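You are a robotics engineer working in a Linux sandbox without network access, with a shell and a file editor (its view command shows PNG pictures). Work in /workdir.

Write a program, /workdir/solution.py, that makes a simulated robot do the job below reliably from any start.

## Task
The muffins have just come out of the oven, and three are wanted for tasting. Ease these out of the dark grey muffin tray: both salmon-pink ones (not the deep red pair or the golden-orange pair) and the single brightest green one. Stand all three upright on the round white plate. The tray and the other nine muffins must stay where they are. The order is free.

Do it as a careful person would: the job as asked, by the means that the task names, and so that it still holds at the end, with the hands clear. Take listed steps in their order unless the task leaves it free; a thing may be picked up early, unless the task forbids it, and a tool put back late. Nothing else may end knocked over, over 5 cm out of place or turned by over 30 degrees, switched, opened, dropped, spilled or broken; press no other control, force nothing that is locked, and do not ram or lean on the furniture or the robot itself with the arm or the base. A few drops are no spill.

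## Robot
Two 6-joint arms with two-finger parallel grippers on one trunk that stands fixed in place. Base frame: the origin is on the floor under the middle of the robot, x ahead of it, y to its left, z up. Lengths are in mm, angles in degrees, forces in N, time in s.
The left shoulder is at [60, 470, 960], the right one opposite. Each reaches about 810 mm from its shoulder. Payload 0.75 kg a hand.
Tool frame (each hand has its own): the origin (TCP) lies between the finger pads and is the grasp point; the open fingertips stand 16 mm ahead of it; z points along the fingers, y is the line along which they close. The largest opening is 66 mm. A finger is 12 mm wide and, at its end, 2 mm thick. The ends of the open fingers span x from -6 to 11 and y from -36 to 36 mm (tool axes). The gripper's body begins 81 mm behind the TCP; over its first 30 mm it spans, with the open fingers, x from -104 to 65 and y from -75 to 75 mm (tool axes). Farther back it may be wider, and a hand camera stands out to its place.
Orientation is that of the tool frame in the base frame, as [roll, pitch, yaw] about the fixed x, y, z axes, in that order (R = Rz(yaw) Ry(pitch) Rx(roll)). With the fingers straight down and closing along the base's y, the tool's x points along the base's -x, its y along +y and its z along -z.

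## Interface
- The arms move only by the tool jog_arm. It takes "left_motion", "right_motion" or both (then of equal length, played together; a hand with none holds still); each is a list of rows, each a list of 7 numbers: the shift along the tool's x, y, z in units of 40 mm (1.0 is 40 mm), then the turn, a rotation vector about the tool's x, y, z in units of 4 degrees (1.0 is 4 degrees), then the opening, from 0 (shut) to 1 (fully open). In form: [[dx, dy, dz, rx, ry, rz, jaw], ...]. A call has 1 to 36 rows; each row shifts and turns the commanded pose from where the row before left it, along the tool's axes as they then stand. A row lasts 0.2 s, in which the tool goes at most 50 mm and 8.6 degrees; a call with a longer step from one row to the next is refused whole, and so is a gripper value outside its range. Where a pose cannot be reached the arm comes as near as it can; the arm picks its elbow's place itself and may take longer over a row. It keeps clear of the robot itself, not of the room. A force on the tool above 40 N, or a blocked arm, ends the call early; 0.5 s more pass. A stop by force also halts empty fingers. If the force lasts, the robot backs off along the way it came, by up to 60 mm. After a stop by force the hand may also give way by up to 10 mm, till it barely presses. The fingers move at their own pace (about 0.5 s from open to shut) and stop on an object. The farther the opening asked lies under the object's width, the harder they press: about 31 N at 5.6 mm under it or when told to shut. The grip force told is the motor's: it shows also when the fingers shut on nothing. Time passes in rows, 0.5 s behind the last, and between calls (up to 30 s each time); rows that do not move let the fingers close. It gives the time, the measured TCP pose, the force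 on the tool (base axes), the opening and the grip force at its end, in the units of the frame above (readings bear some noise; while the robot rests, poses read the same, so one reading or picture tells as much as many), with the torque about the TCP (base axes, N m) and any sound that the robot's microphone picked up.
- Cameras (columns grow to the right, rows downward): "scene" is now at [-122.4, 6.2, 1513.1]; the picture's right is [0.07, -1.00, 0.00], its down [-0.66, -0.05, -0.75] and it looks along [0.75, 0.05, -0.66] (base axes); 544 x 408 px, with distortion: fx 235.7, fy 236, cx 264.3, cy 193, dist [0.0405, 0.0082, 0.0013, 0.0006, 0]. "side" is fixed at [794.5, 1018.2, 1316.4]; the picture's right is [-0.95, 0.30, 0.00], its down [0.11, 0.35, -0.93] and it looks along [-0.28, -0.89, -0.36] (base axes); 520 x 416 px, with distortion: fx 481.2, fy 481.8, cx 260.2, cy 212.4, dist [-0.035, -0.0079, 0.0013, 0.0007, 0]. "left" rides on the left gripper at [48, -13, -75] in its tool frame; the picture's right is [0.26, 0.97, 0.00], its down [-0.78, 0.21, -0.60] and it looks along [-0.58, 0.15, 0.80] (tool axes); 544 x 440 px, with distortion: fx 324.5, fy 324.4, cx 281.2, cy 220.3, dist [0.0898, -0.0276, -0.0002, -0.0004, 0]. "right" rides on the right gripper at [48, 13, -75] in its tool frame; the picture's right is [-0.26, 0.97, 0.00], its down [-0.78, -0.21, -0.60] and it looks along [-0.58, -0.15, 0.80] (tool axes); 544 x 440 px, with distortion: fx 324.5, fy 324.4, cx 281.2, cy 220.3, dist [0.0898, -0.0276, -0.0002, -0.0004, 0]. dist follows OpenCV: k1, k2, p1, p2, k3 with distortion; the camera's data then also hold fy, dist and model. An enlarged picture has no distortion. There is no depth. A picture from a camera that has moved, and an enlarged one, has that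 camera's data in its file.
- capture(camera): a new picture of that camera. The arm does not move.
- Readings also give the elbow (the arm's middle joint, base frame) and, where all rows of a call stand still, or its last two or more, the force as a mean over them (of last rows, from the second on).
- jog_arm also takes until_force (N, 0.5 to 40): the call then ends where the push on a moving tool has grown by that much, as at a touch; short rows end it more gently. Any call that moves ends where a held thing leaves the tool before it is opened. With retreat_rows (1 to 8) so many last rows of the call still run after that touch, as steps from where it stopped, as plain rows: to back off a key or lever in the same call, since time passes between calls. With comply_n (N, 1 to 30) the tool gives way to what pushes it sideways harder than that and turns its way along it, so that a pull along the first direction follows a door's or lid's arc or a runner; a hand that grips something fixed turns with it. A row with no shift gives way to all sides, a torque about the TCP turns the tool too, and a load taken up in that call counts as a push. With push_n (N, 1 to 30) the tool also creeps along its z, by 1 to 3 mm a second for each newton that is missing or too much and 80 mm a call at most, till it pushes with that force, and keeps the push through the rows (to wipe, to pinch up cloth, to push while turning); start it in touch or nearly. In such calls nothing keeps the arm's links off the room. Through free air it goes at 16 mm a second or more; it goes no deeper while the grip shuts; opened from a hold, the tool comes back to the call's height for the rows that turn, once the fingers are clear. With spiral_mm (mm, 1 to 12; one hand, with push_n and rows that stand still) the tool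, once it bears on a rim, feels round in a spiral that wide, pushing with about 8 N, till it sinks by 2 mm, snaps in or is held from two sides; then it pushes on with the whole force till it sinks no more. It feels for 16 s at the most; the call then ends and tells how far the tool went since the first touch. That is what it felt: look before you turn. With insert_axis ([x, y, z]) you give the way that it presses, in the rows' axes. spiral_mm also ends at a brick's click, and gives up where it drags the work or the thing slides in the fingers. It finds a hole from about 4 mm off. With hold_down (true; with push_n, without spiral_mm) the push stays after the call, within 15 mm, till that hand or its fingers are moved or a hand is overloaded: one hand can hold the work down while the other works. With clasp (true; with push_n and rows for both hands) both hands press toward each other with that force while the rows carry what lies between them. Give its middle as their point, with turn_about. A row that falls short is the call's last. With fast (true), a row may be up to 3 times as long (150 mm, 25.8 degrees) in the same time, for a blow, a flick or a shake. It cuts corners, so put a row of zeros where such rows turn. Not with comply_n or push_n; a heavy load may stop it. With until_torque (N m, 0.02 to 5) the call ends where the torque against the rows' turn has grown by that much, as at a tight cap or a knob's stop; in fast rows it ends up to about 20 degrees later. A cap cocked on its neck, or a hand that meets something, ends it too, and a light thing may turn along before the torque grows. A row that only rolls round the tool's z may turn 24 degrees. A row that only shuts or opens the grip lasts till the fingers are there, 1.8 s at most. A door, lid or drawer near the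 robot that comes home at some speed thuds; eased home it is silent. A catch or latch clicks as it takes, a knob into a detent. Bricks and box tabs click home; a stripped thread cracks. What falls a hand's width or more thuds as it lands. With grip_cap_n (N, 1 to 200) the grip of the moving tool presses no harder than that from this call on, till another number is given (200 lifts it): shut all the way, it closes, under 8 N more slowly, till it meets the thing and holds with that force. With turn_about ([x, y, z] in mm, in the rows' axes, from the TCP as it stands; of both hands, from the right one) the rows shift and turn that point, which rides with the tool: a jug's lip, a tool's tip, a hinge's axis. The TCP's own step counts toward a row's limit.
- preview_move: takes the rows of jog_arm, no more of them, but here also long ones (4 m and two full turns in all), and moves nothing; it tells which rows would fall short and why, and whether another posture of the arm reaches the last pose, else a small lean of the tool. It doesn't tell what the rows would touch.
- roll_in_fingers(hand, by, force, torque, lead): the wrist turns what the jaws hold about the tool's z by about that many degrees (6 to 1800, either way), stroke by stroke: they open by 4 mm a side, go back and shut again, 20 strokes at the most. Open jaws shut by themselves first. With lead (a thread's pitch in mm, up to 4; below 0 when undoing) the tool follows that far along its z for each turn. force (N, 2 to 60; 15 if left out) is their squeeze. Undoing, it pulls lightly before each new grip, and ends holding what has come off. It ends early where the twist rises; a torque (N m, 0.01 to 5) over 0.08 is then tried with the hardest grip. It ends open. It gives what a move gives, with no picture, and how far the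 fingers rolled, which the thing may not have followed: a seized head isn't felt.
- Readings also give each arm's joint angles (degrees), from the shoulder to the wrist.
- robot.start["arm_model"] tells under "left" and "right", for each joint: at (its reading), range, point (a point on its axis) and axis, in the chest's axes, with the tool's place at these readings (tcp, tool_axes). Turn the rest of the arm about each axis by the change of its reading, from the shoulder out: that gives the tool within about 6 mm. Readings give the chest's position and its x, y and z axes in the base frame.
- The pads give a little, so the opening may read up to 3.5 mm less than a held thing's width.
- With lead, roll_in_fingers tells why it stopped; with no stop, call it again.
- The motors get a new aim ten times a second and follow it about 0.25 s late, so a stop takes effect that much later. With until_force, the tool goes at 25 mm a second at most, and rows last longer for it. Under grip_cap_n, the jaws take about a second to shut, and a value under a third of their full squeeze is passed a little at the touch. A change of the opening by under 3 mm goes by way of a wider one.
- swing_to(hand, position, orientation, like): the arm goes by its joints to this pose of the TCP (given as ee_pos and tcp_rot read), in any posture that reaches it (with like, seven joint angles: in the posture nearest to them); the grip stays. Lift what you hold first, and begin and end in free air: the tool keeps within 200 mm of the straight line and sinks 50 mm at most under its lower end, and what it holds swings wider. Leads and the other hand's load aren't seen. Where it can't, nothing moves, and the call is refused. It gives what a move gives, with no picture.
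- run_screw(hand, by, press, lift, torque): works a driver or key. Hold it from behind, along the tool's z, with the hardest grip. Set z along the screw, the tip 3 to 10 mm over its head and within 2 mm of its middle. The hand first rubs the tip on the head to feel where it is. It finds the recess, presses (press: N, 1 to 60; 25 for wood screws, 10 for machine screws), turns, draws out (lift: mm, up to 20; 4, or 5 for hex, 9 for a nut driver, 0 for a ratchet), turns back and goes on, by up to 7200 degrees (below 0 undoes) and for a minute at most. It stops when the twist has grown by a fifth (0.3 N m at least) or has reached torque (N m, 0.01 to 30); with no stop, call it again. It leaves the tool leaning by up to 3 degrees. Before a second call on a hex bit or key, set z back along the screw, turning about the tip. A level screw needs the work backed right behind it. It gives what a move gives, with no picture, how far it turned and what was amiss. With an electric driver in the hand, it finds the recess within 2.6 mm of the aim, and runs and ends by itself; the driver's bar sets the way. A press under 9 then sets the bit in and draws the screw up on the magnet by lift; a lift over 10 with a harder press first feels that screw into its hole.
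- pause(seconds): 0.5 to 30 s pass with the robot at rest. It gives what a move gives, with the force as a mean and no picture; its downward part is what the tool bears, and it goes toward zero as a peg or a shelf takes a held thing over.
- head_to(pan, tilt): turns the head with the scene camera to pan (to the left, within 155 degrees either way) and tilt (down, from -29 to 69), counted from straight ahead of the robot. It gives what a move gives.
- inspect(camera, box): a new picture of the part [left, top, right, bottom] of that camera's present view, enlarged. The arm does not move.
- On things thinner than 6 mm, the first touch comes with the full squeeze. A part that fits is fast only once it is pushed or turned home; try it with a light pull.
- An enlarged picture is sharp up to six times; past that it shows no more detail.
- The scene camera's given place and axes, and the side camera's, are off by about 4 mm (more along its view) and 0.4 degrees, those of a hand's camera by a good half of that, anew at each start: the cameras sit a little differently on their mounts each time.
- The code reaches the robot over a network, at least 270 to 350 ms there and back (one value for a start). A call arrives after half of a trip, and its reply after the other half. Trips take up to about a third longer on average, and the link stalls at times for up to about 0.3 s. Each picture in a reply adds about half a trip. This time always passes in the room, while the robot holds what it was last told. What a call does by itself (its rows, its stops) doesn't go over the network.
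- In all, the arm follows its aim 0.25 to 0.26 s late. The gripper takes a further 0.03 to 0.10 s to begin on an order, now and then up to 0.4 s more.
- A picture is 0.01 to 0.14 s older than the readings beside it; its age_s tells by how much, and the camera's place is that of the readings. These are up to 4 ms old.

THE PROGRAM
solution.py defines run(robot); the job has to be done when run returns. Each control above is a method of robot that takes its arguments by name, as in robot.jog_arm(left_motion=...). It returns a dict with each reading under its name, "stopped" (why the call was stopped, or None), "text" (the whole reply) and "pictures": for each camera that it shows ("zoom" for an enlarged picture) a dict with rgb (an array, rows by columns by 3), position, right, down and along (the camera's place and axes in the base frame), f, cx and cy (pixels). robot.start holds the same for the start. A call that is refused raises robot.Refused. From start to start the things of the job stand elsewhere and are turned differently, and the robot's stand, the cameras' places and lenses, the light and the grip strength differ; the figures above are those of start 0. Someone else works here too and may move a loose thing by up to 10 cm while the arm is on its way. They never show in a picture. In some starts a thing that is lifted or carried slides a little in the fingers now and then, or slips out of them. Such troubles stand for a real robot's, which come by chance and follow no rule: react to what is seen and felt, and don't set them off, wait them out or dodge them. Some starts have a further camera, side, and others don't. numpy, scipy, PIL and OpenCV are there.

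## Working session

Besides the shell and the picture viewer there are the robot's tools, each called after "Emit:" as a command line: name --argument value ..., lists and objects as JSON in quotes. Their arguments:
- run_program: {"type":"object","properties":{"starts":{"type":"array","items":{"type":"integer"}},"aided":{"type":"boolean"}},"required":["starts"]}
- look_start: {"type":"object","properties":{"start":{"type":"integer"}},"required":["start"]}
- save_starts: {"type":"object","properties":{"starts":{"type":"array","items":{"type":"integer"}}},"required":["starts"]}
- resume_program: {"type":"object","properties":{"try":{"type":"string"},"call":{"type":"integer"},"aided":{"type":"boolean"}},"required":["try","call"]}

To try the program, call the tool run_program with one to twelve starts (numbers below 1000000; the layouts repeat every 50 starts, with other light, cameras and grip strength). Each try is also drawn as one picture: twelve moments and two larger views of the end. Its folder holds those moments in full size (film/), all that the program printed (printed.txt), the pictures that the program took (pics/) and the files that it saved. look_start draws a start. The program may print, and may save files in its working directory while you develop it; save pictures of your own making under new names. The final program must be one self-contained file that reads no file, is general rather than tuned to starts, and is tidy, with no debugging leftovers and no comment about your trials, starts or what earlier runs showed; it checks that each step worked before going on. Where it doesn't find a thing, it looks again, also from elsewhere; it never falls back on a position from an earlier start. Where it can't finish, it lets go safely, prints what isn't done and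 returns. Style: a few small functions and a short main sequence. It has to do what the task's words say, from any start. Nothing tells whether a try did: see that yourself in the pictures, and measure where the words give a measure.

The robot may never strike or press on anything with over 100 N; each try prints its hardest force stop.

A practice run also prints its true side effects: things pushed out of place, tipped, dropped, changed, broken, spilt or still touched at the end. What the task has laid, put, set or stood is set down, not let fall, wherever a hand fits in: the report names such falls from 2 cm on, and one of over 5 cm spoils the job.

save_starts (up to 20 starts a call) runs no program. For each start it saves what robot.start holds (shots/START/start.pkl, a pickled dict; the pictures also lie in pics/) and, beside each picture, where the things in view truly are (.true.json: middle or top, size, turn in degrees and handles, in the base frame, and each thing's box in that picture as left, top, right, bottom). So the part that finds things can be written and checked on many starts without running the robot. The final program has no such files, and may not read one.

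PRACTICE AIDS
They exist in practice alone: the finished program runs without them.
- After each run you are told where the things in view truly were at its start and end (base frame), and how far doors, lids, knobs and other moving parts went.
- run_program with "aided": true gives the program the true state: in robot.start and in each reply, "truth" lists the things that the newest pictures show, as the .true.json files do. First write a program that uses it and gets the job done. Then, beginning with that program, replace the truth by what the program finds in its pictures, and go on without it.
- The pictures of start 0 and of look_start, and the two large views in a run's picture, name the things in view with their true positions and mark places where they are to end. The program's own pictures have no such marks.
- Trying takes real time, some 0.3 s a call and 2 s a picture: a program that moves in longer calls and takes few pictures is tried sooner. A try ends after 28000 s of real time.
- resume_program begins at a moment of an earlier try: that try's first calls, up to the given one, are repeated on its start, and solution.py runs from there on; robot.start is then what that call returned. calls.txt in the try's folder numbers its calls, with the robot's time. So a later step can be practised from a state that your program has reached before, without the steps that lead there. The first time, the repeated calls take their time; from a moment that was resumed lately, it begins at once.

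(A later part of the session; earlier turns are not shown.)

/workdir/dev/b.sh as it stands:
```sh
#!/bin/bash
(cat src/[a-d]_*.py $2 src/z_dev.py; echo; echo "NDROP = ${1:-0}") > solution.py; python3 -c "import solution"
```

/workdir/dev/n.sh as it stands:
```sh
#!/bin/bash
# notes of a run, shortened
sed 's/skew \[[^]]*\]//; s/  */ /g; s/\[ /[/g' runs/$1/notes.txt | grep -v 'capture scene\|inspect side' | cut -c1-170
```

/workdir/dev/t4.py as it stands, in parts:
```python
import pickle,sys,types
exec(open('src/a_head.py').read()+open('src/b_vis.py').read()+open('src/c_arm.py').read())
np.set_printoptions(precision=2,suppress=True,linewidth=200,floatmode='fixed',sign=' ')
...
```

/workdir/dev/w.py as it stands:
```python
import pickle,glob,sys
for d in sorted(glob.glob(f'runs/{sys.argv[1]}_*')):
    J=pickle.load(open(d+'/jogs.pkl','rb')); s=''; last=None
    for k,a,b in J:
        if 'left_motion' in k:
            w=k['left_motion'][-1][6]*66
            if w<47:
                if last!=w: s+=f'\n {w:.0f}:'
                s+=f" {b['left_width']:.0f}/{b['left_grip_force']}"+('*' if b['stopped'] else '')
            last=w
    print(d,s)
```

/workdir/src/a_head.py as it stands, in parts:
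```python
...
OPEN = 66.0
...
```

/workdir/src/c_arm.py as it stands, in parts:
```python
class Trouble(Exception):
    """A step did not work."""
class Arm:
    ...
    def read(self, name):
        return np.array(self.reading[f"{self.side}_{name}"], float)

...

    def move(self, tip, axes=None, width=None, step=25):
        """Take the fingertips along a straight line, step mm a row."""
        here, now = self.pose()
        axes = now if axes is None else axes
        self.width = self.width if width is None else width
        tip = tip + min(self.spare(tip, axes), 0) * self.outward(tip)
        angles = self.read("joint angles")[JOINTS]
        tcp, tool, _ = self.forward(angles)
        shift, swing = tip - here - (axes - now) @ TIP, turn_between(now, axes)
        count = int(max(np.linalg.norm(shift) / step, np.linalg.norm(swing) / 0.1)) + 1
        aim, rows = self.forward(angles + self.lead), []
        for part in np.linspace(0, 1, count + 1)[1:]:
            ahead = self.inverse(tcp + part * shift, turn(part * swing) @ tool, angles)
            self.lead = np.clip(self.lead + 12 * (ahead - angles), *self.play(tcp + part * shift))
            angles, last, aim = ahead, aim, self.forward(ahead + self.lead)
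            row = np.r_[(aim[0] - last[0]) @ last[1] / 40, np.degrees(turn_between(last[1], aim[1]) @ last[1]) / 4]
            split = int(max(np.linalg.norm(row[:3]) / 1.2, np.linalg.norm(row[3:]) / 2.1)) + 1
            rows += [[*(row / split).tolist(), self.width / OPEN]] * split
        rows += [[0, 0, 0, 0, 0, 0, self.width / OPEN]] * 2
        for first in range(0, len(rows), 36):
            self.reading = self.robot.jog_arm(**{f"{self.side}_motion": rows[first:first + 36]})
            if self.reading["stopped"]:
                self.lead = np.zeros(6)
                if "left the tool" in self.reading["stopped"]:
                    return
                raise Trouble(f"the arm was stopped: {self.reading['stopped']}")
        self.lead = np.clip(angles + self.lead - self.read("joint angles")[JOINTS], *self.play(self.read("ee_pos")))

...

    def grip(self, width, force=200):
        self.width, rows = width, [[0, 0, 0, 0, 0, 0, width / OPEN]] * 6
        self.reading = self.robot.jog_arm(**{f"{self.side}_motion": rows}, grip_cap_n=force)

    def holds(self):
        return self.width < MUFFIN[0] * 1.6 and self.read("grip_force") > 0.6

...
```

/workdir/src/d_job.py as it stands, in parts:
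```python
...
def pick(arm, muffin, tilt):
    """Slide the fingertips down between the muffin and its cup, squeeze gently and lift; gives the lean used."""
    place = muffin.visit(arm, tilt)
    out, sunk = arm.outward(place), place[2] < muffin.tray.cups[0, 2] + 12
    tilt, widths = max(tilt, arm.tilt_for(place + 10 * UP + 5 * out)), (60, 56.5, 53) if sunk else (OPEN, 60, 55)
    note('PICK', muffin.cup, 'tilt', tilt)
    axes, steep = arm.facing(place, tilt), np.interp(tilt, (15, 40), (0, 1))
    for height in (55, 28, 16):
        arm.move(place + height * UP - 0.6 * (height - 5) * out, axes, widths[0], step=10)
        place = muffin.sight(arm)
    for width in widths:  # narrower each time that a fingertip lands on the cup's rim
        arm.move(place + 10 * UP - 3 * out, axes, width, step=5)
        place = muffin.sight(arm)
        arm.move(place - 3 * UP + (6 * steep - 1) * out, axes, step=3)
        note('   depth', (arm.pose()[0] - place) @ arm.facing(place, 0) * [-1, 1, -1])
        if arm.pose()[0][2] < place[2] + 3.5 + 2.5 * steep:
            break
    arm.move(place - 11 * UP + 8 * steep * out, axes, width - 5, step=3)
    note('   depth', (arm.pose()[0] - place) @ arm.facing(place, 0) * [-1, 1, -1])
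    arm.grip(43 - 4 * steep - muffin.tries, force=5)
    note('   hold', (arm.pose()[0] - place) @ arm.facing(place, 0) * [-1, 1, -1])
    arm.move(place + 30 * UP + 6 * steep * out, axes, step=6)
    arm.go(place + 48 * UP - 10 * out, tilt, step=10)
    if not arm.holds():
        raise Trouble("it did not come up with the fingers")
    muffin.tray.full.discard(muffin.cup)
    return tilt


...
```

View /workdir/dev/m1.png

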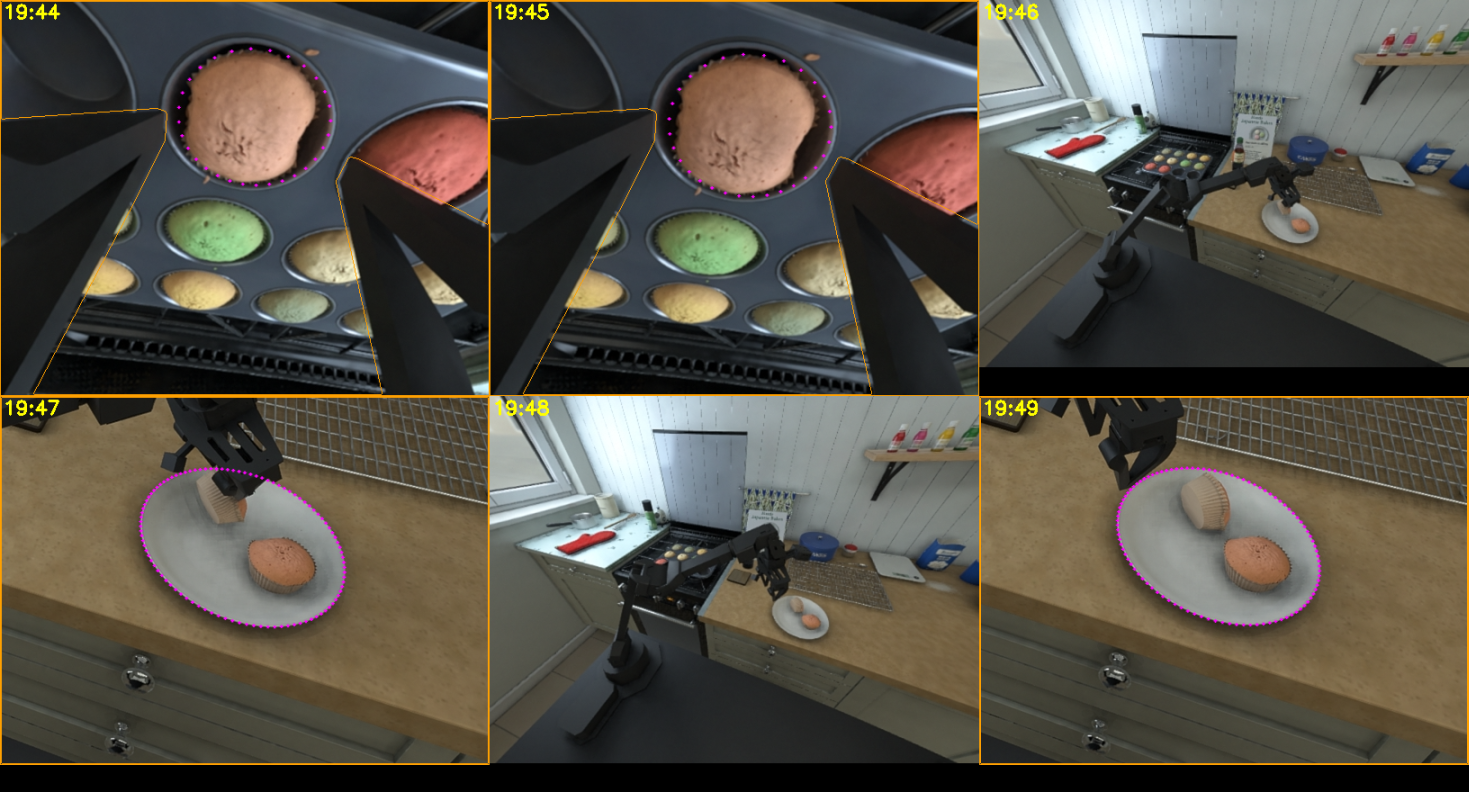

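```bash
cd /workdir && dev/n.sh 018_start19 | head -230 | tail -150 | cut -c1-200; python3 dev/w.py 018
```

```text
head good 1.0
plate moved [0.0 -0.2 -0.0]
 [18] capture left 
plate good 115 115 [-0.0 -0.8 1.1]
top good 31 42 filled 1.0 [196.2 209.4]
on plate a pink muffin True [20.4 -38.0 0.0]
 move l [462.1 414.4 1045.2] err [1.5 1.9 -1.1] F [-14.2 0.9 -4.8] w 65.4 g 0.2 t 100.0 
 move l [459.0 485.6 1035.2] err [2.7 1.5 -0.4] F [14.2 -0.1 4.0] w 65.4 g 0.1 t 101.8 
 [19] capture left 
tray [528.9 488.3 935.2] [-0.0 0.1 1.2] good 42 0.98 shift [0.5 1.4 -4.3]
casts 9 1.4
muffin [527.1 486.9 938.2] off [-65.0 2.6 96.5]
PICK 1 tilt 10
 move l [497.1 485.8 993.2] err [-0.0 1.6 0.3] F [-14.0 0.9 -2.6] w 59.9 g 0.0 t 105.0 
 [20] capture left 
tray [527.1 486.8 938.2] [-0.3 0.2 1.2] good 39 0.94 shift [-0.3 0.3 0.7]
casts 5 1.2
muffin [527.2 487.0 937.6] off [-30.0 1.5 55.9]
 move l [513.4 486.5 965.6] err [2.3 0.5 1.8] F [-14.3 0.0 -2.2] w 59.9 g 0.0 t 107.5 
 [21] capture left 
tray [527.4 486.8 937.6] [-0.2 0.2 1.1] good 37 0.88 shift [0.3 -0.7 0.4]
casts 6 1.2
muffin [527.1 487.6 937.4] off [-11.5 -0.1 30.0]
 move l [520.5 487.3 953.4] err [-0.2 0.7 0.1] F [2.6 0.2 6.3] w 59.9 g 0.0 t 109.6 
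 [22] capture left 
tray [527.3 487.4 937.4] [-0.2 0.1 1.0] good 31 0.82 shift [0.3 -0.3 -0.5]
casts 5 1.2
muffin [526.8 487.7 937.8] off [-6.5 0.6 15.7]
 move l [523.8 487.6 947.8] err [1.4 0.3 0.8] F [-11.8 0.0 0.2] w 59.9 g 0.0 t 111.7 
 [23] capture left 
tray [527.0 487.6 937.8] [-0.2 0.0 1.0] good 34 0.8 shift [-0.2 -0.2 0.6]
casts 4 1.2
muffin [527.2 487.8 937.3] off [-2.0 0.2 11.4]
 move l [526.2 487.8 934.3] err [1.0 0.0 1.7] F [-0.8 2.5 7.9] w 59.6 g 0.0 t 114.4 
 depth [-0.0 -0.0 -1.3]
 move l [527.2 487.8 926.3] err [1.4 0.5 3.0] F [4.0 0.1 11.5] w 54.7 g 0.1 t 116.4 
 depth [1.4 0.5 -8.0]
 grip [527.9 487.8 926.7] F [-2.2 1.6 7.0] w 45.0 g 2.9 t 119.0 
 hold [0.7 0.0 -10.6]
 move l [527.2 487.8 967.3] err [0.8 -2.5 -25.9] F [5.7 0.7 4.1] w 46.5 g 2.0 t 120.8 stopped in row 5 (left hand): the held thing left the tool; the commanded pose is no
 move l [517.2 487.4 985.3] err [10.8 -0.8 -41.1] F [5.1 0.6 4.0] w 46.1 g 3.9 t 121.8 stopped in row 2 (left hand): the held thing left the tool; the commanded pose is n
 move l [517.2 487.4 985.3] err [11.5 -1.2 -32.8] F [2.3 0.1 6.0] w 46.9 g 1.8 t 123.0 stopped in row 2 (left hand): the held thing left the tool; the commanded pose is n
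 move l [517.2 487.4 985.3] err [10.3 -1.1 -34.3] F [2.2 0.4 1.8] w 45.2 g 5.2 t 124.1 stopped in row 2 (left hand): the held thing left the tool; the commanded pose is n
TROUBLE the hand did not get to its aim
 move l [507.5 485.6 981.0] err [0.6 0.8 3.5] F [16.3 -0.1 -0.1] w 43.2 g 3.0 t 126.1 
 move l [527.2 487.8 992.3] err [-3.4 -1.3 5.8] F [-17.4 -0.1 -5.9] w 43.2 g 2.9 t 127.5 
 move l [527.2 487.8 992.3] err [0.6 -0.1 -0.4] F [-16.9 -1.2 -6.1] w 43.2 g 3.4 t 128.9 
PLACE tilt 10
 move l [522.2 487.6 952.3] err [1.1 1.4 0.9] F [7.5 -0.5 4.5] w 43.2 g 2.2 t 130.9 
 move l [527.2 487.8 937.3] err [-0.5 -1.8 -2.7] F [2.0 1.1 5.2] w 43.2 g 3.1 t 133.1 
 grip [525.9 487.0 934.6] F [5.5 0.1 3.4] w 58.5 g 0.0 t 135.8 
 move l [512.2 487.2 982.3] err [1.5 -0.3 -4.2] F [4.0 -0.5 -7.1] w 58.6 g 0.0 t 138.4 
 grip [513.8 486.8 978.5] F [-3.4 -0.7 -1.8] w 65.8 g 0.2 t 141.4 
 move l [319.8 479.6 1150.0] err [-2.0 0.7 0.8] F [4.5 -0.1 -4.2] w 65.8 g 0.1 t 144.9 
 move l [320.0 469.9 1150.0] err [-2.3 0.7 3.1] F [-7.4 0.0 -11.3] w 65.8 g 0.1 t 146.3 
 move l [190.0 694.9 1150.0] err [2.9 0.6 -0.5] F [-1.4 -5.0 -4.8] w 65.8 g 0.0 t 149.7 
 move l [318.0 53.8 1101.4] err [1.6 0.1 -2.3] F [-6.3 11.4 -5.1] w 65.8 g 0.0 t 156.3 
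head score 0.6
 [25] inspect scene 
head good 1.0
plate moved [0.1 0.1 0.0]
 [26] capture left 
plate good 114 114 [1.1 -2.0 1.0]
top good 30 38 filled 1.0 [193.2 206.9]
on plate a pink muffin True [20.2 -38.5 0.0]
 move l [197.7 249.3 1150.0] err [3.8 1.5 -1.7] F [6.5 -9.7 7.5] w 65.8 g 0.1 t 162.5 
 move l [320.0 469.9 1150.0] err [-3.2 0.5 2.3] F [-10.1 -1.9 -8.7] w 65.8 g 0.1 t 165.9 
 move l [190.0 694.9 1150.0] err [2.1 1.0 0.6] F [-3.1 -6.3 -6.0] w 65.8 g 0.0 t 169.3 
head score 0.6
 [28] inspect scene 
head good 0.93
find 0.6 [502.5 470.2 950.6] 0.003
 move l [459.6 411.3 1037.8] err [1.0 0.4 0.3] F [-13.8 2.5 -5.2] w 65.8 g 0.0 t 178.2 
 move l [468.4 482.8 1027.8] err [2.3 0.9 -0.4] F [-5.5 -0.6 0.4] w 65.8 g 0.1 t 180.0 
 [30] capture left 
tray [526.4 484.6 927.8] [-0.7 -0.2 0.7] good 23 0.92 shift [-0.8 -0.4 -10.5]
casts 8 1.0
muffin [526.2 485.2 938.1] off [-55.4 0.3 89.3]
PICK 1 tilt 10
 move l [496.2 484.2 993.1] err [2.5 -0.4 -1.2] F [-15.4 0.9 -3.0] w 60.2 g 0.0 t 183.1 
 [31] capture left 
tray [526.8 485.4 938.1] [-0.5 -0.1 0.7] good 27 0.87 shift [-0.1 -0.6 0.3]
casts 6 1.3
muffin [526.4 485.8 937.8] off [-27.7 -1.0 54.1]
 move l [512.6 485.4 965.8] err [0.8 2.0 -2.6] F [1.1 -0.4 6.8] w 60.2 g 0.1 t 185.4 
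 [32] capture left 
tray [526.9 486.0 937.8] [-0.5 -0.1 0.7] good 26 0.8 shift [0.5 -0.2 0.5]
casts 6 0.9
muffin [526.3 486.1 937.6] off [-12.9 1.8 25.6]
 move l [519.7 485.9 953.6] err [-0.7 1.7 -4.8] F [-3.7 0.5 4.0] w 60.2 g 0.1 t 187.6 
 [33] capture left 
tray [526.8 486.2 937.6] [-0.3 -0.2 0.6] good 25 0.75 shift [0.3 -0.4 -1.5]
casts 5 0.8
muffin [525.7 486.2 938.7] off [-6.6 1.7 10.1]
 move l [522.7 486.1 948.7] err [2.4 0.4 -3.7] F [-14.1 -0.9 -1.8] w 60.2 g 0.0 t 189.6 
 [34] capture left 
tray [526.0 486.4 938.7] [-0.4 -0.3 0.7] good 18 0.74 shift [0.3 0.1 0.2]
casts 4 1.1
muffin [525.5 486.1 938.5] off [-0.4 0.5 6.4]
 move l [524.5 486.0 935.5] err [0.7 1.1 0.5] F [3.3 2.6 11.7] w 59.5 g 0.0 t 192.1 
 depth [-0.3 1.1 -2.5]
 move l [525.5 486.1 927.5] err [1.4 0.7 3.6] F [5.2 3.3 14.9] w 54.2 g 0.0 t 193.9 
 depth [1.4 0.6 -7.4]
 grip [525.8 485.6 927.4] F [-6.3 -0.5 0.4] w 45.3 g 1.4 t 196.6 stopped in row 6 (left hand): the held thing left the tool; the commanded pose is now the measured one
 hold [0.2 -0.4 -11.2]
 move l [525.5 486.1 968.5] err [1.4 0.3 -17.0] F [5.6 0.3 5.2] w 42.9 g 2.0 t 198.3 stopped in row 5 (left hand): the held thing left the tool; the commanded pose is now
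 move l [515.5 485.7 986.5] err [1.2 1.4 0.7] F [1.1 -0.1 -7.4] w 46.1 g 0.1 t 201.1 
TROUBLE it did not come up with the fingers
 move l [496.7 486.3 1017.3] err [-1.9 0.6 0.9] F [16.2 -0.1 1.6] w 42.6 g 0.1 t 203.1 
 grip [494.8 486.9 1018.3] F [-3.8 -0.9 -1.1] w 65.5 g 0.0 t 206.1 
 move l [319.8 480.0 1150.0] err [-2.5 2.5 2.7] F [3.0 0.6 -7.4] w 65.5 g 0.1 t 209.1 
 move l [320.0 469.9 1150.0] err [-2.1 -0.7 0.6] F [3.1 1.0 7.9] w 65.5 g 0.1 t 210.5 
 move l [190.0 694.9 1150.0] err [-3.3 -1.9 4.5] F [-4.2 -8.7 -9.6] w 65.5 g 0.1 t 213.9 
 move l [190.0 694.9 1150.0] err [0.1 0.1 -1.4] F [-0.3 0.3 6.5] w 65.5 g 0.1 t 215.3 
 move l [318.1 53.8 1101.4] err [4.5 1.2 -0.1] F [-12.5 18.9 -14.1] w 65.5 g 0.1 t 222.0 
head score 0.6
 [36] inspect scene 
head good 1.0
plate moved [-0.0 -0.1 -0.0]
 [37] capture left 
plate good 115 115 [1.9 -1.8 1.4]
top good 28 35 filled 1.0 [195.8 210.8]
on plate a pink muffin True [20.0 -38.7 0.0]
 move l [199.0 250.2 1150.0] err [4.3 0.2 -5.1] F [5.2 -10.5 7.5] w 65.5 g 0.0 t 228.2 
 move l [199.0 250.2 1150.0] err [-1.0 2.8 -2.9] F [1.7 -2.4 -7.2] w 65.5 g 0.0 t 229.6 
 move l [320.0 469.9 1150.0] err [-6.0 3.5 2.2] F [-8.6 -1.0 -9.2] w 65.5 g 0.0 t 233.0 
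 move l [320.0 469.9 1150.0] err [1.3 -0.1 0.3] F [-9.1 1.5 -8.0] w 65.5 g 0.1 t 234.4 
 move l [190.0 694.9 1150.0] err [1.4 -0.0 0.4] F [-3.9 -8.2 -7.8] w 65.5 g 0.1 t 237.8 
head score 0.6
 [39] inspect scene 
head good 0.91
find 0.6 [502.9 470.4 950.6] 0.003
 move l [456.9 470.3 1050.6] err [4.0 5.1 1.7] F [-13.9 0.8 -4.9] w 65.5 g 0.1 t 246.2 
 move l [456.9 470.3 1050.6] err [3.9 -0.2 -2.6] F [16.7 0.5 6.5] w 65.5 g 0.1 t 247.6 
 [41] capture left 
top good 37 42 filled 1.0 [146.8 173.0]
muffin [517.6 484.9 954.2] off [-57.2 -12.9 93.8]
PICK 1 tilt 10
 move l [487.6 483.9 1009.2] err [0.5 -2.3 -1.5] F [-6.8 -0.4 0.7] w 65.5 g 0.1 t 250.3 
 [42] capture left 
top good 37 42 filled 1.0 [150.4 174.5]
muffin [519.4 486.4 951.2] off [-31.5 -3.6 56.5]
 move l [505.6 485.9 979.2] err [1.0 1.2 -0.2] F [-14.6 -1.2 -2.5] w 65.5 g 0.0 t 252.8 
 [43] capture left 
top good 33 42 filled 1.0 [144.5 170.1]
muffin [520.7 487.7 948.4] off [-14.1 -0.0 30.5]
 move l [514.1 487.5 964.4] err [2.8 2.1 1.9] F [-7.3 -1.4 2.2] w 65.5 g 0.0 t 255.0 
 [44] capture left 
top good 33 42 filled 0.96 [143.4 172.7]
muffin [521.6 488.3 947.4] off [-4.6 1.5 19.0]
runs/018_start18 
 43: 45/0.1* 43/2.2 43/2.9 43/2.7 43/2.1 43/2.0 43/2.6 43/2.9 43/2.5
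 43: 45/3.1 44/2.2* 42/3.3 42/3.7 43/3.0 46/1.2 44/2.5 44/2.5 44/2.7
 42: 43/4.0 45/2.0* 45/1.6* 45/1.8* 43/5.8* 42/1.9 42/2.6 42/2.8 42/2.9 42/2.3
 41: 42/4.2 41/3.1 41/3.0 41/2.9 41/3.6 41/2.9 41/3.6 41/3.2
runs/018_start19 
 43: 45/0.0* 43/2.2 43/2.7 43/2.6 43/2.6 43/2.3 43/2.1 43/2.3 43/2.6 43/2.7
 43: 45/2.9 46/2.0* 46/3.9* 47/1.8* 45/5.2* 43/3.0 43/2.9 43/3.4 43/2.2 43/3.1
 42: 45/1.4* 43/2.0* 46/0.1 43/0.1
 41: 44/1.4* 41/1.2 41/1.1 41/1.4 41/1.2 41/1.1 41/1.8 41/2.5
 43: 45/2.1 44/2.8 44/3.4 44/2.9 44/2.7 44/2.5 44/3.1
runs/018_start20 
 43: 44/3.1 44/2.1 43/2.1 43/2.2 43/1.9 43/2.4 43/2.8
 43: 45/3.3 45/2.2* 43/3.3 43/2.3 43/2.7 43/2.6 43/3.5 43/2.7 43/3.2 43/2.8
 42: 43/3.0 43/1.9 43/2.8 43/1.6 43/2.7 43/2.2 43/2.5 43/2.1
runs/018_start21 
 43: 44/2.9 43/2.7 43/2.4 43/2.8 43/2.7 43/2.6 44/3.3
 43: 44/3.4 44/2.6 44/2.3 44/2.7 44/2.3 44/2.7 44/2.7 44/2.9
 41: 44/3.8 42/3.0 42/2.7 42/3.2 42/2.6 42/2.6 42/2.7 43/3.0
runs/018_start22 
 43: 44/1.4 44/2.1 44/1.7 44/1.4 44/2.3 44/2.4 44/2.4
 43: 44/4.0 43/2.9 43/2.9 43/2.6 43/3.0 43/3.3 43/2.8 43/3.2
 42: 43/3.9 45/2.0* 41/3.1 45/3.2 42/2.9 42/2.3 42/2.1 42/2.5 43/3.0
runs/018_start24 
 43: 44/2.9 43/3.2* 43/3.0* 43/3.1 43/3.1 43/2.5 43/3.0 43/2.6
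 43: 45/3.3 47/1.8* 44/2.7 44/3.4 44/2.8 44/2.5 44/2.9 44/3.0
 42: 44/2.7* 42/2.2* 42/2.6 42/2.5 42/3.1 42/2.6 42/2.2 42/2.8 42/2.9 42/2.6
runs/018_start25 
 43: 45/2.5* 42/2.6 44/2.2 44/2.6 44/2.4 44/2.3 44/2.3 44/2.4 44/2.2
 43: 45/3.6 44/2.6 44/2.5 44/2.6 44/2.5 44/2.7 44/3.5
 42: 42/3.5 42/3.0 44/2.4* 42/2.5 42/2.7 42/2.5 42/2.0 42/2.7 43/2.8
runs/018_start26 
 43: 44/3.4 44/2.2 44/2.5 44/2.3 44/2.8 44/2.7 44/2.3
 43: 44/2.9 44/2.8 44/2.6 44/2.6 44/2.2 44/3.1 44/2.0
 40: 42/3.5 42/2.4* 40/2.6 40/3.0 44/1.1* 41/2.3 41/2.2 41/2.7 41/2.4 42/2.6
```

```bash
cd /workdir && cat dev/x3.py; python3 dev/w.py 015; ls runs/015_start5; cat runs/018_start19/printed.txt | tail -20; ls runs/018_start19
```

```text
def main(robot):
    rng=np.random.default_rng(int(abs(sum(robot.start['left_ee_pos']))*10))
    arm, other = Arm(robot, "left"), Arm(robot, "right")
    other.park()
    arm.park()
    tray, plate = Tray(robot), Plate(robot)
    look_at_tray(arm, tray, 0, 0)
    plate.measure(arm)
    arm.go(tray.cups[0] - 70 * arm.outward(tray.cups[0]) + 110 * UP)
    def tr(m):
        T=[t for t in _D['log'][-1]['truth'] if 'corners' in t and 'muffin' in t['name']]
        return min(T,key=lambda t:np.linalg.norm((t['centre']-m)[:2]))
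    order=rng.permutation(len(SETS))
    for n,index in enumerate((3,2,1,0,4,5)):
        cap,final=SETS[order[n%len(SETS)]]
        muffin, colour = look_at_tray(arm, tray, index, 10)
        tilt=arm.tilt_for(muffin+10*UP)
        out = arm.outward(muffin); F=arm.facing(muffin, 0) * [-1, 1, -1]
        axes = arm.facing(muffin, tilt)
        for height in (50, 20, 11):
            arm.move(muffin + height * UP - 0.6 * (height - 5) * out, axes, 60, step=10)
            muffin = tray.sight(arm, index)[0]
        t0=tr(muffin); ds=[]; ws=[]
        def w(): ws.append(f"{arm.read('width')}/{arm.read('grip_force')}"+('*' if arm.reading['stopped'] else ''))
        try:
            for z,wd in ((-3,60),(-11,55)):
                arm.move(muffin + z * UP, axes, wd, step=3)
            arm.width=final
            arm.reading=robot.jog_arm(left_motion=[[0,0,0,0,0,0,final/OPEN]]*3,grip_cap_n=cap); w()
            for _ in range(4): arm.reading=robot.pause(seconds=0.5); w()
            p=arm.pose()[0]; ws.append('|')
            arm.go(muffin + 45 * UP, tilt, step=6); w()
            arm.look(); t=tr(muffin); d0=(arm.pose()[0]-muffin-(np.array(t['centre'])-t0['centre']))[2]
            for k in range(6):
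                arm.move(muffin + 45 * UP+[0,(1-k%2)*30,0]); w()
            arm.look(); t=tr(muffin); d1=(arm.pose()[0]-muffin-(np.array(t['centre'])-t0['centre']))[2]
            note('RES',len(_D['log'])-1,'cap',cap,final,'hold',(p-muffin)[2].round(1),round(d0,1),round(d1,1),'top',t['top_z']-t['centre'][2],*ws)
            arm.go(p + 8*UP, tilt, step=6)
        except Trouble as e: note('RES trouble',e)
        arm.width=57
        arm.reading=robot.jog_arm(left_motion=[[0,0,0,0,0,0,57/OPEN]]*3,grip_cap_n=200)
        arm.go(muffin + 40 * UP - 15*out, tilt, step=8)
SETS=[(2,38),(3,42),(5,42),(2,42),(1.3,38),(3,38)]
runs/015_start5 
 38: 49/2.7 49/1.7 49/1.8 49/1.6 49/1.4 49/1.6 49/1.3 49/1.9 49/1.8 49/1.6 49/1.7
 38: 48/2.3 44/2.4 44/2.6 44/3.3 44/2.9 44/2.8 44/2.5 44/2.8 44/2.4
 42: 47/3.2 47/1.9 47/2.1 47/1.9 47/1.9 47/1.4 47/2.1 47/1.8 47/1.8
 42: 46/2.3 46/1.8 46/1.7 46/2.0 46/1.4 46/2.2 46/1.7 46/1.5 46/1.3
 38: 48/2.1 47/1.3 47/2.1 47/1.2 47/1.4 47/2.3 47/1.5 47/1.8 47/1.5
 42: 45/3.1 40/3.7* 42/2.9 42/2.8 42/3.0 42/2.3 42/3.0 42/3.1 42/3.0 42/2.9
runs/015_start9 
 38: 43/2.5 42/2.5 42/2.3 42/1.7 42/2.4 42/2.6 42/2.2 42/2.1 42/3.0 42/2.9
 42: 45/2.9 46/1.1* 43/2.4 43/2.6 43/2.8 43/2.9 43/2.7 43/3.3 43/2.4 43/2.7
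 38: 48/1.3 45/2.2 45/2.3 45/2.4 45/2.6 45/2.1 45/2.3 45/2.9 45/1.7 45/2.8
 42: 45/2.4 45/1.9 45/2.0 45/2.3 45/1.5 45/1.9 45/1.7 45/1.2 45/1.4 45/1.4
 38: 49/1.3 45/2.1 45/2.0 45/1.5 45/2.2 45/2.5 45/2.1 45/2.3 45/2.7 45/1.9
 42: 46/3.1 45/2.5 45/2.2 45/1.9 45/2.5 45/2.5 45/2.1 45/2.4 45/2.5
calls.txt
film
film.png
jogs.pkl
log.pkl
notes.txt
pics
printed.txt
solution.py
Trouble with a pink muffin: the hand did not get to its aim.
Trouble with a pink muffin: it did not come up with the fingers.
Trouble with a pink muffin: its top is not to be seen.
Not done: a pink muffin does not stand upright on the plate.
calls.txt
film
film.png
jogs.pkl
log.pkl
notes.txt
pics
printed.txt
solution.py
```

```bash
cd /workdir && grep -n -A12 'def tilt_for' src_v1/*.py; grep -n 'ARM_LENGTH\|HAND_LENGTH' src_v1/*.py; grep -c 'out of reach' runs/01[468]_*/notes.txt; grep 'out of reach' runs/01[468]_*/notes.txt | sed 's/F \[.*left hand//' | cut -c1-260; python3 - <<'E'
import pickle,glob
s=pickle.load(open(sorted(glob.glob('shots/*/start.pkl'))[0],'rb'))
m=s['arm_model']['left']
for k,v in m.items(): print(k,v)
E
```

```text
src_v1/c_arm.py:33:    def tilt_for(self, *points):
src_v1/c_arm.py-34-        """The least lean of the fingers at which all the points are in reach."""
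src_v1/c_arm.py-35-        for tilt in range(10, 60):
src_v1/c_arm.py-36-            wrists = [point - HAND_LENGTH * self.facing(point, tilt) @ self.skew[2] for point in points]
src_v1/c_arm.py-37-            if np.linalg.norm(wrists - self.shoulder, axis=1).max() < WRIST_REACH + 0.5 * tilt:
src_v1/c_arm.py-38-                return tilt
src_v1/c_arm.py-39-        raise Trouble("out of reach")
src_v1/c_arm.py-40-
src_v1/c_arm.py-41-    def forward(self, angles):
src_v1/c_arm.py-42-        """TCP, tool axes and Jacobian at these joint angles."""
src_v1/c_arm.py-43-        rot, shift, axes, points = np.eye(3), np.array(self.reading["chest position"], float), [], []
src_v1/c_arm.py-44-        for j, angle in zip(JOINTS, angles):
src_v1/c_arm.py-45-            axes.append(rot @ self.model["axis"][j])
src_v1/a_head.py:22:HAND_LENGTH, WRIST_REACH = 216, 574
src_v1/c_arm.py:36:            wrists = [point - HAND_LENGTH * self.facing(point, tilt) @ self.skew[2] for point in points]
runs/014_start0/notes.txt:0
runs/014_start1/notes.txt:0
runs/014_start2/notes.txt:0
runs/014_start4/notes.txt:0
runs/014_start5/notes.txt:0
runs/014_start8/notes.txt:0
runs/016_start11/notes.txt:0
runs/016_start23/notes.txt:2
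runs/016_start4/notes.txt:0
runs/018_start18/notes.txt:0
runs/018_start19/notes.txt:1
runs/018_start20/notes.txt:0
runs/018_start21/notes.txt:0
runs/018_start22/notes.txt:0
runs/018_start24/notes.txt:0
runs/018_start25/notes.txt:0
runs/018_start26/notes.txt:0
runs/016_start23/notes.txt:TROUBLE out of reach
runs/016_start23/notes.txt:TROUBLE out of reach
runs/018_start19/notes.txt:  grip [434.8 -64.4 970.9]  out of reach, approached as far as the arm can: row 1 (row 1: the arm is stretched; short by 0.0 mm and 3.0 degrees)
at [60.97, 24.35, 0.0, 45.79, 0.04, 110.54, 60.95]
range [[-175.0, 175.0], [-104.0, 70.0], [0.0, 0.0], [2.0, 178.0], [-175.0, 175.0], [-105.0, 126.0], [-175.0, 175.0]]
point [[60.0, 470.0, -48.1], [60.0, 470.0, 0.0], [60.0, 470.0, 0.0], [146.4, 314.4, 248.8], [237.6, 149.9, 316.7], [283.3, 67.7, 350.7], [282.6, 68.7, 245.9]]
axis [[0.0, 0.0, -1.0], [0.8744, 0.4853, 0.0], [0.0, 0.0, 0.0], [0.8744, 0.4853, 0.0], [-0.4564, 0.8224, -0.3397], [0.8745, 0.485, -0.0007], [0.0063, -0.01, 0.9999]]
slides [False, False, False, False, False, False, False]
tcp [282.1, 69.7, 150.9]
tool_axes [[-1.0, -0.0002, 0.0055], [-0.0002, 1.0, 0.01], [-0.0055, 0.01, -0.9999]]
```

```bash
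cd /workdir && python3 - <<'E'
import pickle,numpy as np
np.set_printoptions(precision=2,suppress=True,linewidth=200)
J=pickle.load(open('runs/018_start19/jogs.pkl','rb'))
for i,(k,a,b) in enumerate(J):
    if 270<b['time_s']<292 or 374<b['time_s']<387:
        r=np.array(k['left_motion'])
        print(b['time_s'],len(r),r[:,:3].sum(0)*40,r[:,3:6].sum(0)*4,b['left_joint angles'],b['left_ee_pos'],b['left_tcp_rot'])
        if 'reach' in b['text']: print(b['text'][:600])
E
```

```text
275.4 24 [-121.6  -499.38   62.95] [ 19.16 -14.38  54.48] [54.5, 42.3, 0.0, 36.6, 0.5, 75.3, -0.5] [422.9, -41.7, 1019.3] [-179.6, 25.8, 125.2]
279.6 5 [ 1.24 -3.4  35.21] [ 0.3  -0.84 -0.08] [55.0, 44.5, 0.0, 37.6, 0.6, 70.1, -0.3] [427.5, -57.7, 996.6] [-179.5, 27.8, 124.9]
281.8 7 [ 3.45  3.56 16.75] [-0.01  0.14 -0.15] [54.7, 45.5, 0.0, 37.8, 0.9, 68.4, -0.5] [432.6, -60.7, 986.5] [-179.3, 28.3, 125.2]
283.4 4 [ 5.89 -3.61  5.35] [0.13 1.34 0.43] [54.7, 46.0, 0.0, 37.6, 0.9, 69.0, -0.8] [431.7, -59.7, 982.1] [-179.4, 27.5, 124.8]
285.6 6 [0. 0. 0.] [0. 0. 0.] [54.7, 46.1, 0.0, 36.6, 1.0, 69.6, -0.8] [432.2, -60.6, 986.2] [-179.3, 27.8, 124.8]
time_s: 285.6
left_ee_pos: [432.2, -60.6, 986.2]
left_tcp_rot: [-179.3, 27.8, 124.8]
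left_contact_force: [1.0, -1.2, 1.3]
left_mean force: [-3.22, 4.77, -1.08]
left_ft_torque: [0.09, 0.14, -0.03]
left_width: 66.0
left_grip_force: 0.1
left_joint angles: [54.7, 46.1, 0.0, 36.6, 1.0, 69.6, -0.8]
left_elbow: [212.8, 262.7, 1126.1]
left hand out of reach, approached as far as the arm can: row 1 (row 1: the arm is stretched; short by 0.0 mm and 3.0 degrees)
right_ee_pos: [188.6, -699.8, 1169.3]
right_tcp_rot: [180.0, 10.4, 119.5]
right_contact_force: [-0.4, -0.3, -0.1]
right_mean force: [0.01, 0.1, 
288.0 8 [-13.54  -1.26 -67.45] [-0.19 -2.71 -0.23] [55.1, 37.3, 0.0, 49.5, 0.4, 64.1, 0.1] [417.0, -44.2, 1005.1] [-179.5, 29.2, 125.2]
289.8 5 [-14.48   3.19 -14.28] [0.17 0.79 0.05] [54.9, 37.8, 0.0, 40.8, 1.0, 71.1, -0.5] [417.5, -44.0, 1047.4] [-179.1, 30.4, 125.0]
291.6 5 [ 6.36  2.4  22.6 ] [-0.3   1.99 -0.28] [54.8, 41.3, 0.0, 38.4, 0.4, 72.0, -0.1] [423.4, -47.7, 1023.6] [-179.5, 28.3, 125.3]
374.7 21 [-125.95 -425.8    50.13] [ 16.07 -13.85  44.53] [54.8, 41.4, 0.0, 38.2, 0.4, 73.4, 0.3] [421.6, -44.6, 1022.0] [-179.3, 27.1, 125.7]
379.2 6 [-1.24  1.21 32.6 ] [ 0.38 -0.29 -0.19] [54.7, 45.2, 0.0, 36.6, 0.8, 70.9, 0.1] [429.5, -56.8, 994.4] [-179.1, 27.3, 125.7]
381.2 6 [ 6.92  0.3  19.58] [ 0.24  0.75 -0.09] [54.7, 46.4, 0.0, 37.5, 1.2, 69.3, -0.4] [430.7, -59.8, 977.2] [-178.8, 26.8, 125.4]
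383.9 6 [0. 0. 0.] [0. 0. 0.] [54.7, 46.4, 0.0, 37.2, 1.2, 69.6, -0.4] [431.0, -59.7, 978.8] [-178.9, 26.8, 125.4]
386.5 9 [-21.22  -3.83 -77.54] [ 0.05 -4.01 -0.03] [54.6, 41.9, 0.0, 36.8, 1.3, 73.5, -0.3] [422.4, -47.8, 1026.2] [-178.7, 27.9, 125.5]
```

```bash
cd /workdir && python3 - <<'E'
import pickle,numpy as np,glob
np.set_printoptions(precision=2,suppress=True,linewidth=200)
for f in sorted(glob.glob('runs/*/jogs.pkl')):
    J=pickle.load(open(f,'rb'))
    e=[b['left_joint angles'][3] for k,a,b in J]
    if not e: continue
    print(f[5:-9],min(e),end='; ')
    for k,a,b in J:
        for l in b['text'].split('\n'):
            if 'out of reach' in l: print('\n   ',b['left_joint angles'],l[60:200])
E
```

```text
011_start2 16.7; 011_start7 33.4; 012_start0 45.8; 012_start13 31.5; 012_start15 46.8; 012_start23 31.9; 012_start3 42.9; 012_start7 45.0; 013_start13 63.1; 013_start3 65.9; 013_start32 83.1; 013_start6 56.4; 013_start7 76.0; 013_start9 21.0; 014_start0 24.6; 014_start1 38.0; 014_start2 38.2; 014_start4 43.1; 014_start5 45.1; 014_start8 40.4; 015_start5 38.8; 015_start9 20.8; 016_start11 26.9; 016_start23 13.5; 016_start4 39.7; 017_start10 14.5; 
    [1.7, 53.5, 0.0, 19.0, 2.1, 51.2, -2.4] w 27 (row 27: the arm is stretched; short by 7.0 mm and 1.0 degrees)
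017_start12 23.4; 017_start14 12.9; 
    [2.5, 54.9, 0.0, 13.8, 1.2, 57.6, -1.1] w 27 (row 27: the arm is stretched; short by 4.0 mm and 0.0 degrees)

    [2.4, 54.2, 0.0, 12.9, 1.3, 56.3, -1.7] w 1 (row 1: the arm is stretched; short by 11.0 mm and 1.0 degrees)
017_start16 34.9; 018_start18 37.9; 018_start19 35.4; 
    [54.7, 46.1, 0.0, 36.6, 1.0, 69.6, -0.8] w 1 (row 1: the arm is stretched; short by 0.0 mm and 3.0 degrees)
018_start20 32.5; 018_start21 37.2; 018_start22 40.9; 018_start24 39.9; 018_start25 40.4; 018_start26 38.4; 
```

```bash
cd /workdir && python3 - <<'E'
import re
p='src/c_arm.py'; s=open(p).read()
old=s[s.index("        for first in range(0, len(rows), 36):"):s.index("        self.lead = np.clip(angles + self.lead - self.read")]
s=s.replace(old,'''        if not all(self.jog(rows[first:first + 36]) for first in range(0, len(rows), 36)):
            return self.move(tip, axes, step=step)
''')
s=s.replace('''    def move(self, tip, axes=None''','''    def jog(self, rows, **options):
        """Play rows; gives False where a slip in the fingers cut them short."""
        self.reading = self.robot.jog_arm(**{f"{self.side}_motion": rows}, **options)
        if stopped := self.reading["stopped"]:
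            self.lead = np.zeros(6)
            if "left the tool" not in stopped:
                raise Trouble(f"the arm was {stopped}")
        return not stopped

    def move(self, tip, axes=None''')
old=s[s.index("    def grip(self"):s.index("    def holds")]
s=s.replace(old,'''    def grip(self, width, force=200):
        self.width = width
        self.jog([[0, 0, 0, 0, 0, 0, width / OPEN]] * 6, grip_cap_n=force)

''')
open(p,'w').write(s)
p='src/d_job.py'; s=open(p).read()
s=s.replace("arm.grip(43 - 4 * steep - muffin.tries, force=5)","arm.grip(35, force=3)")
open(p,'w').write(s)
E
dev/b.sh 0
```

```text
(no output)
```

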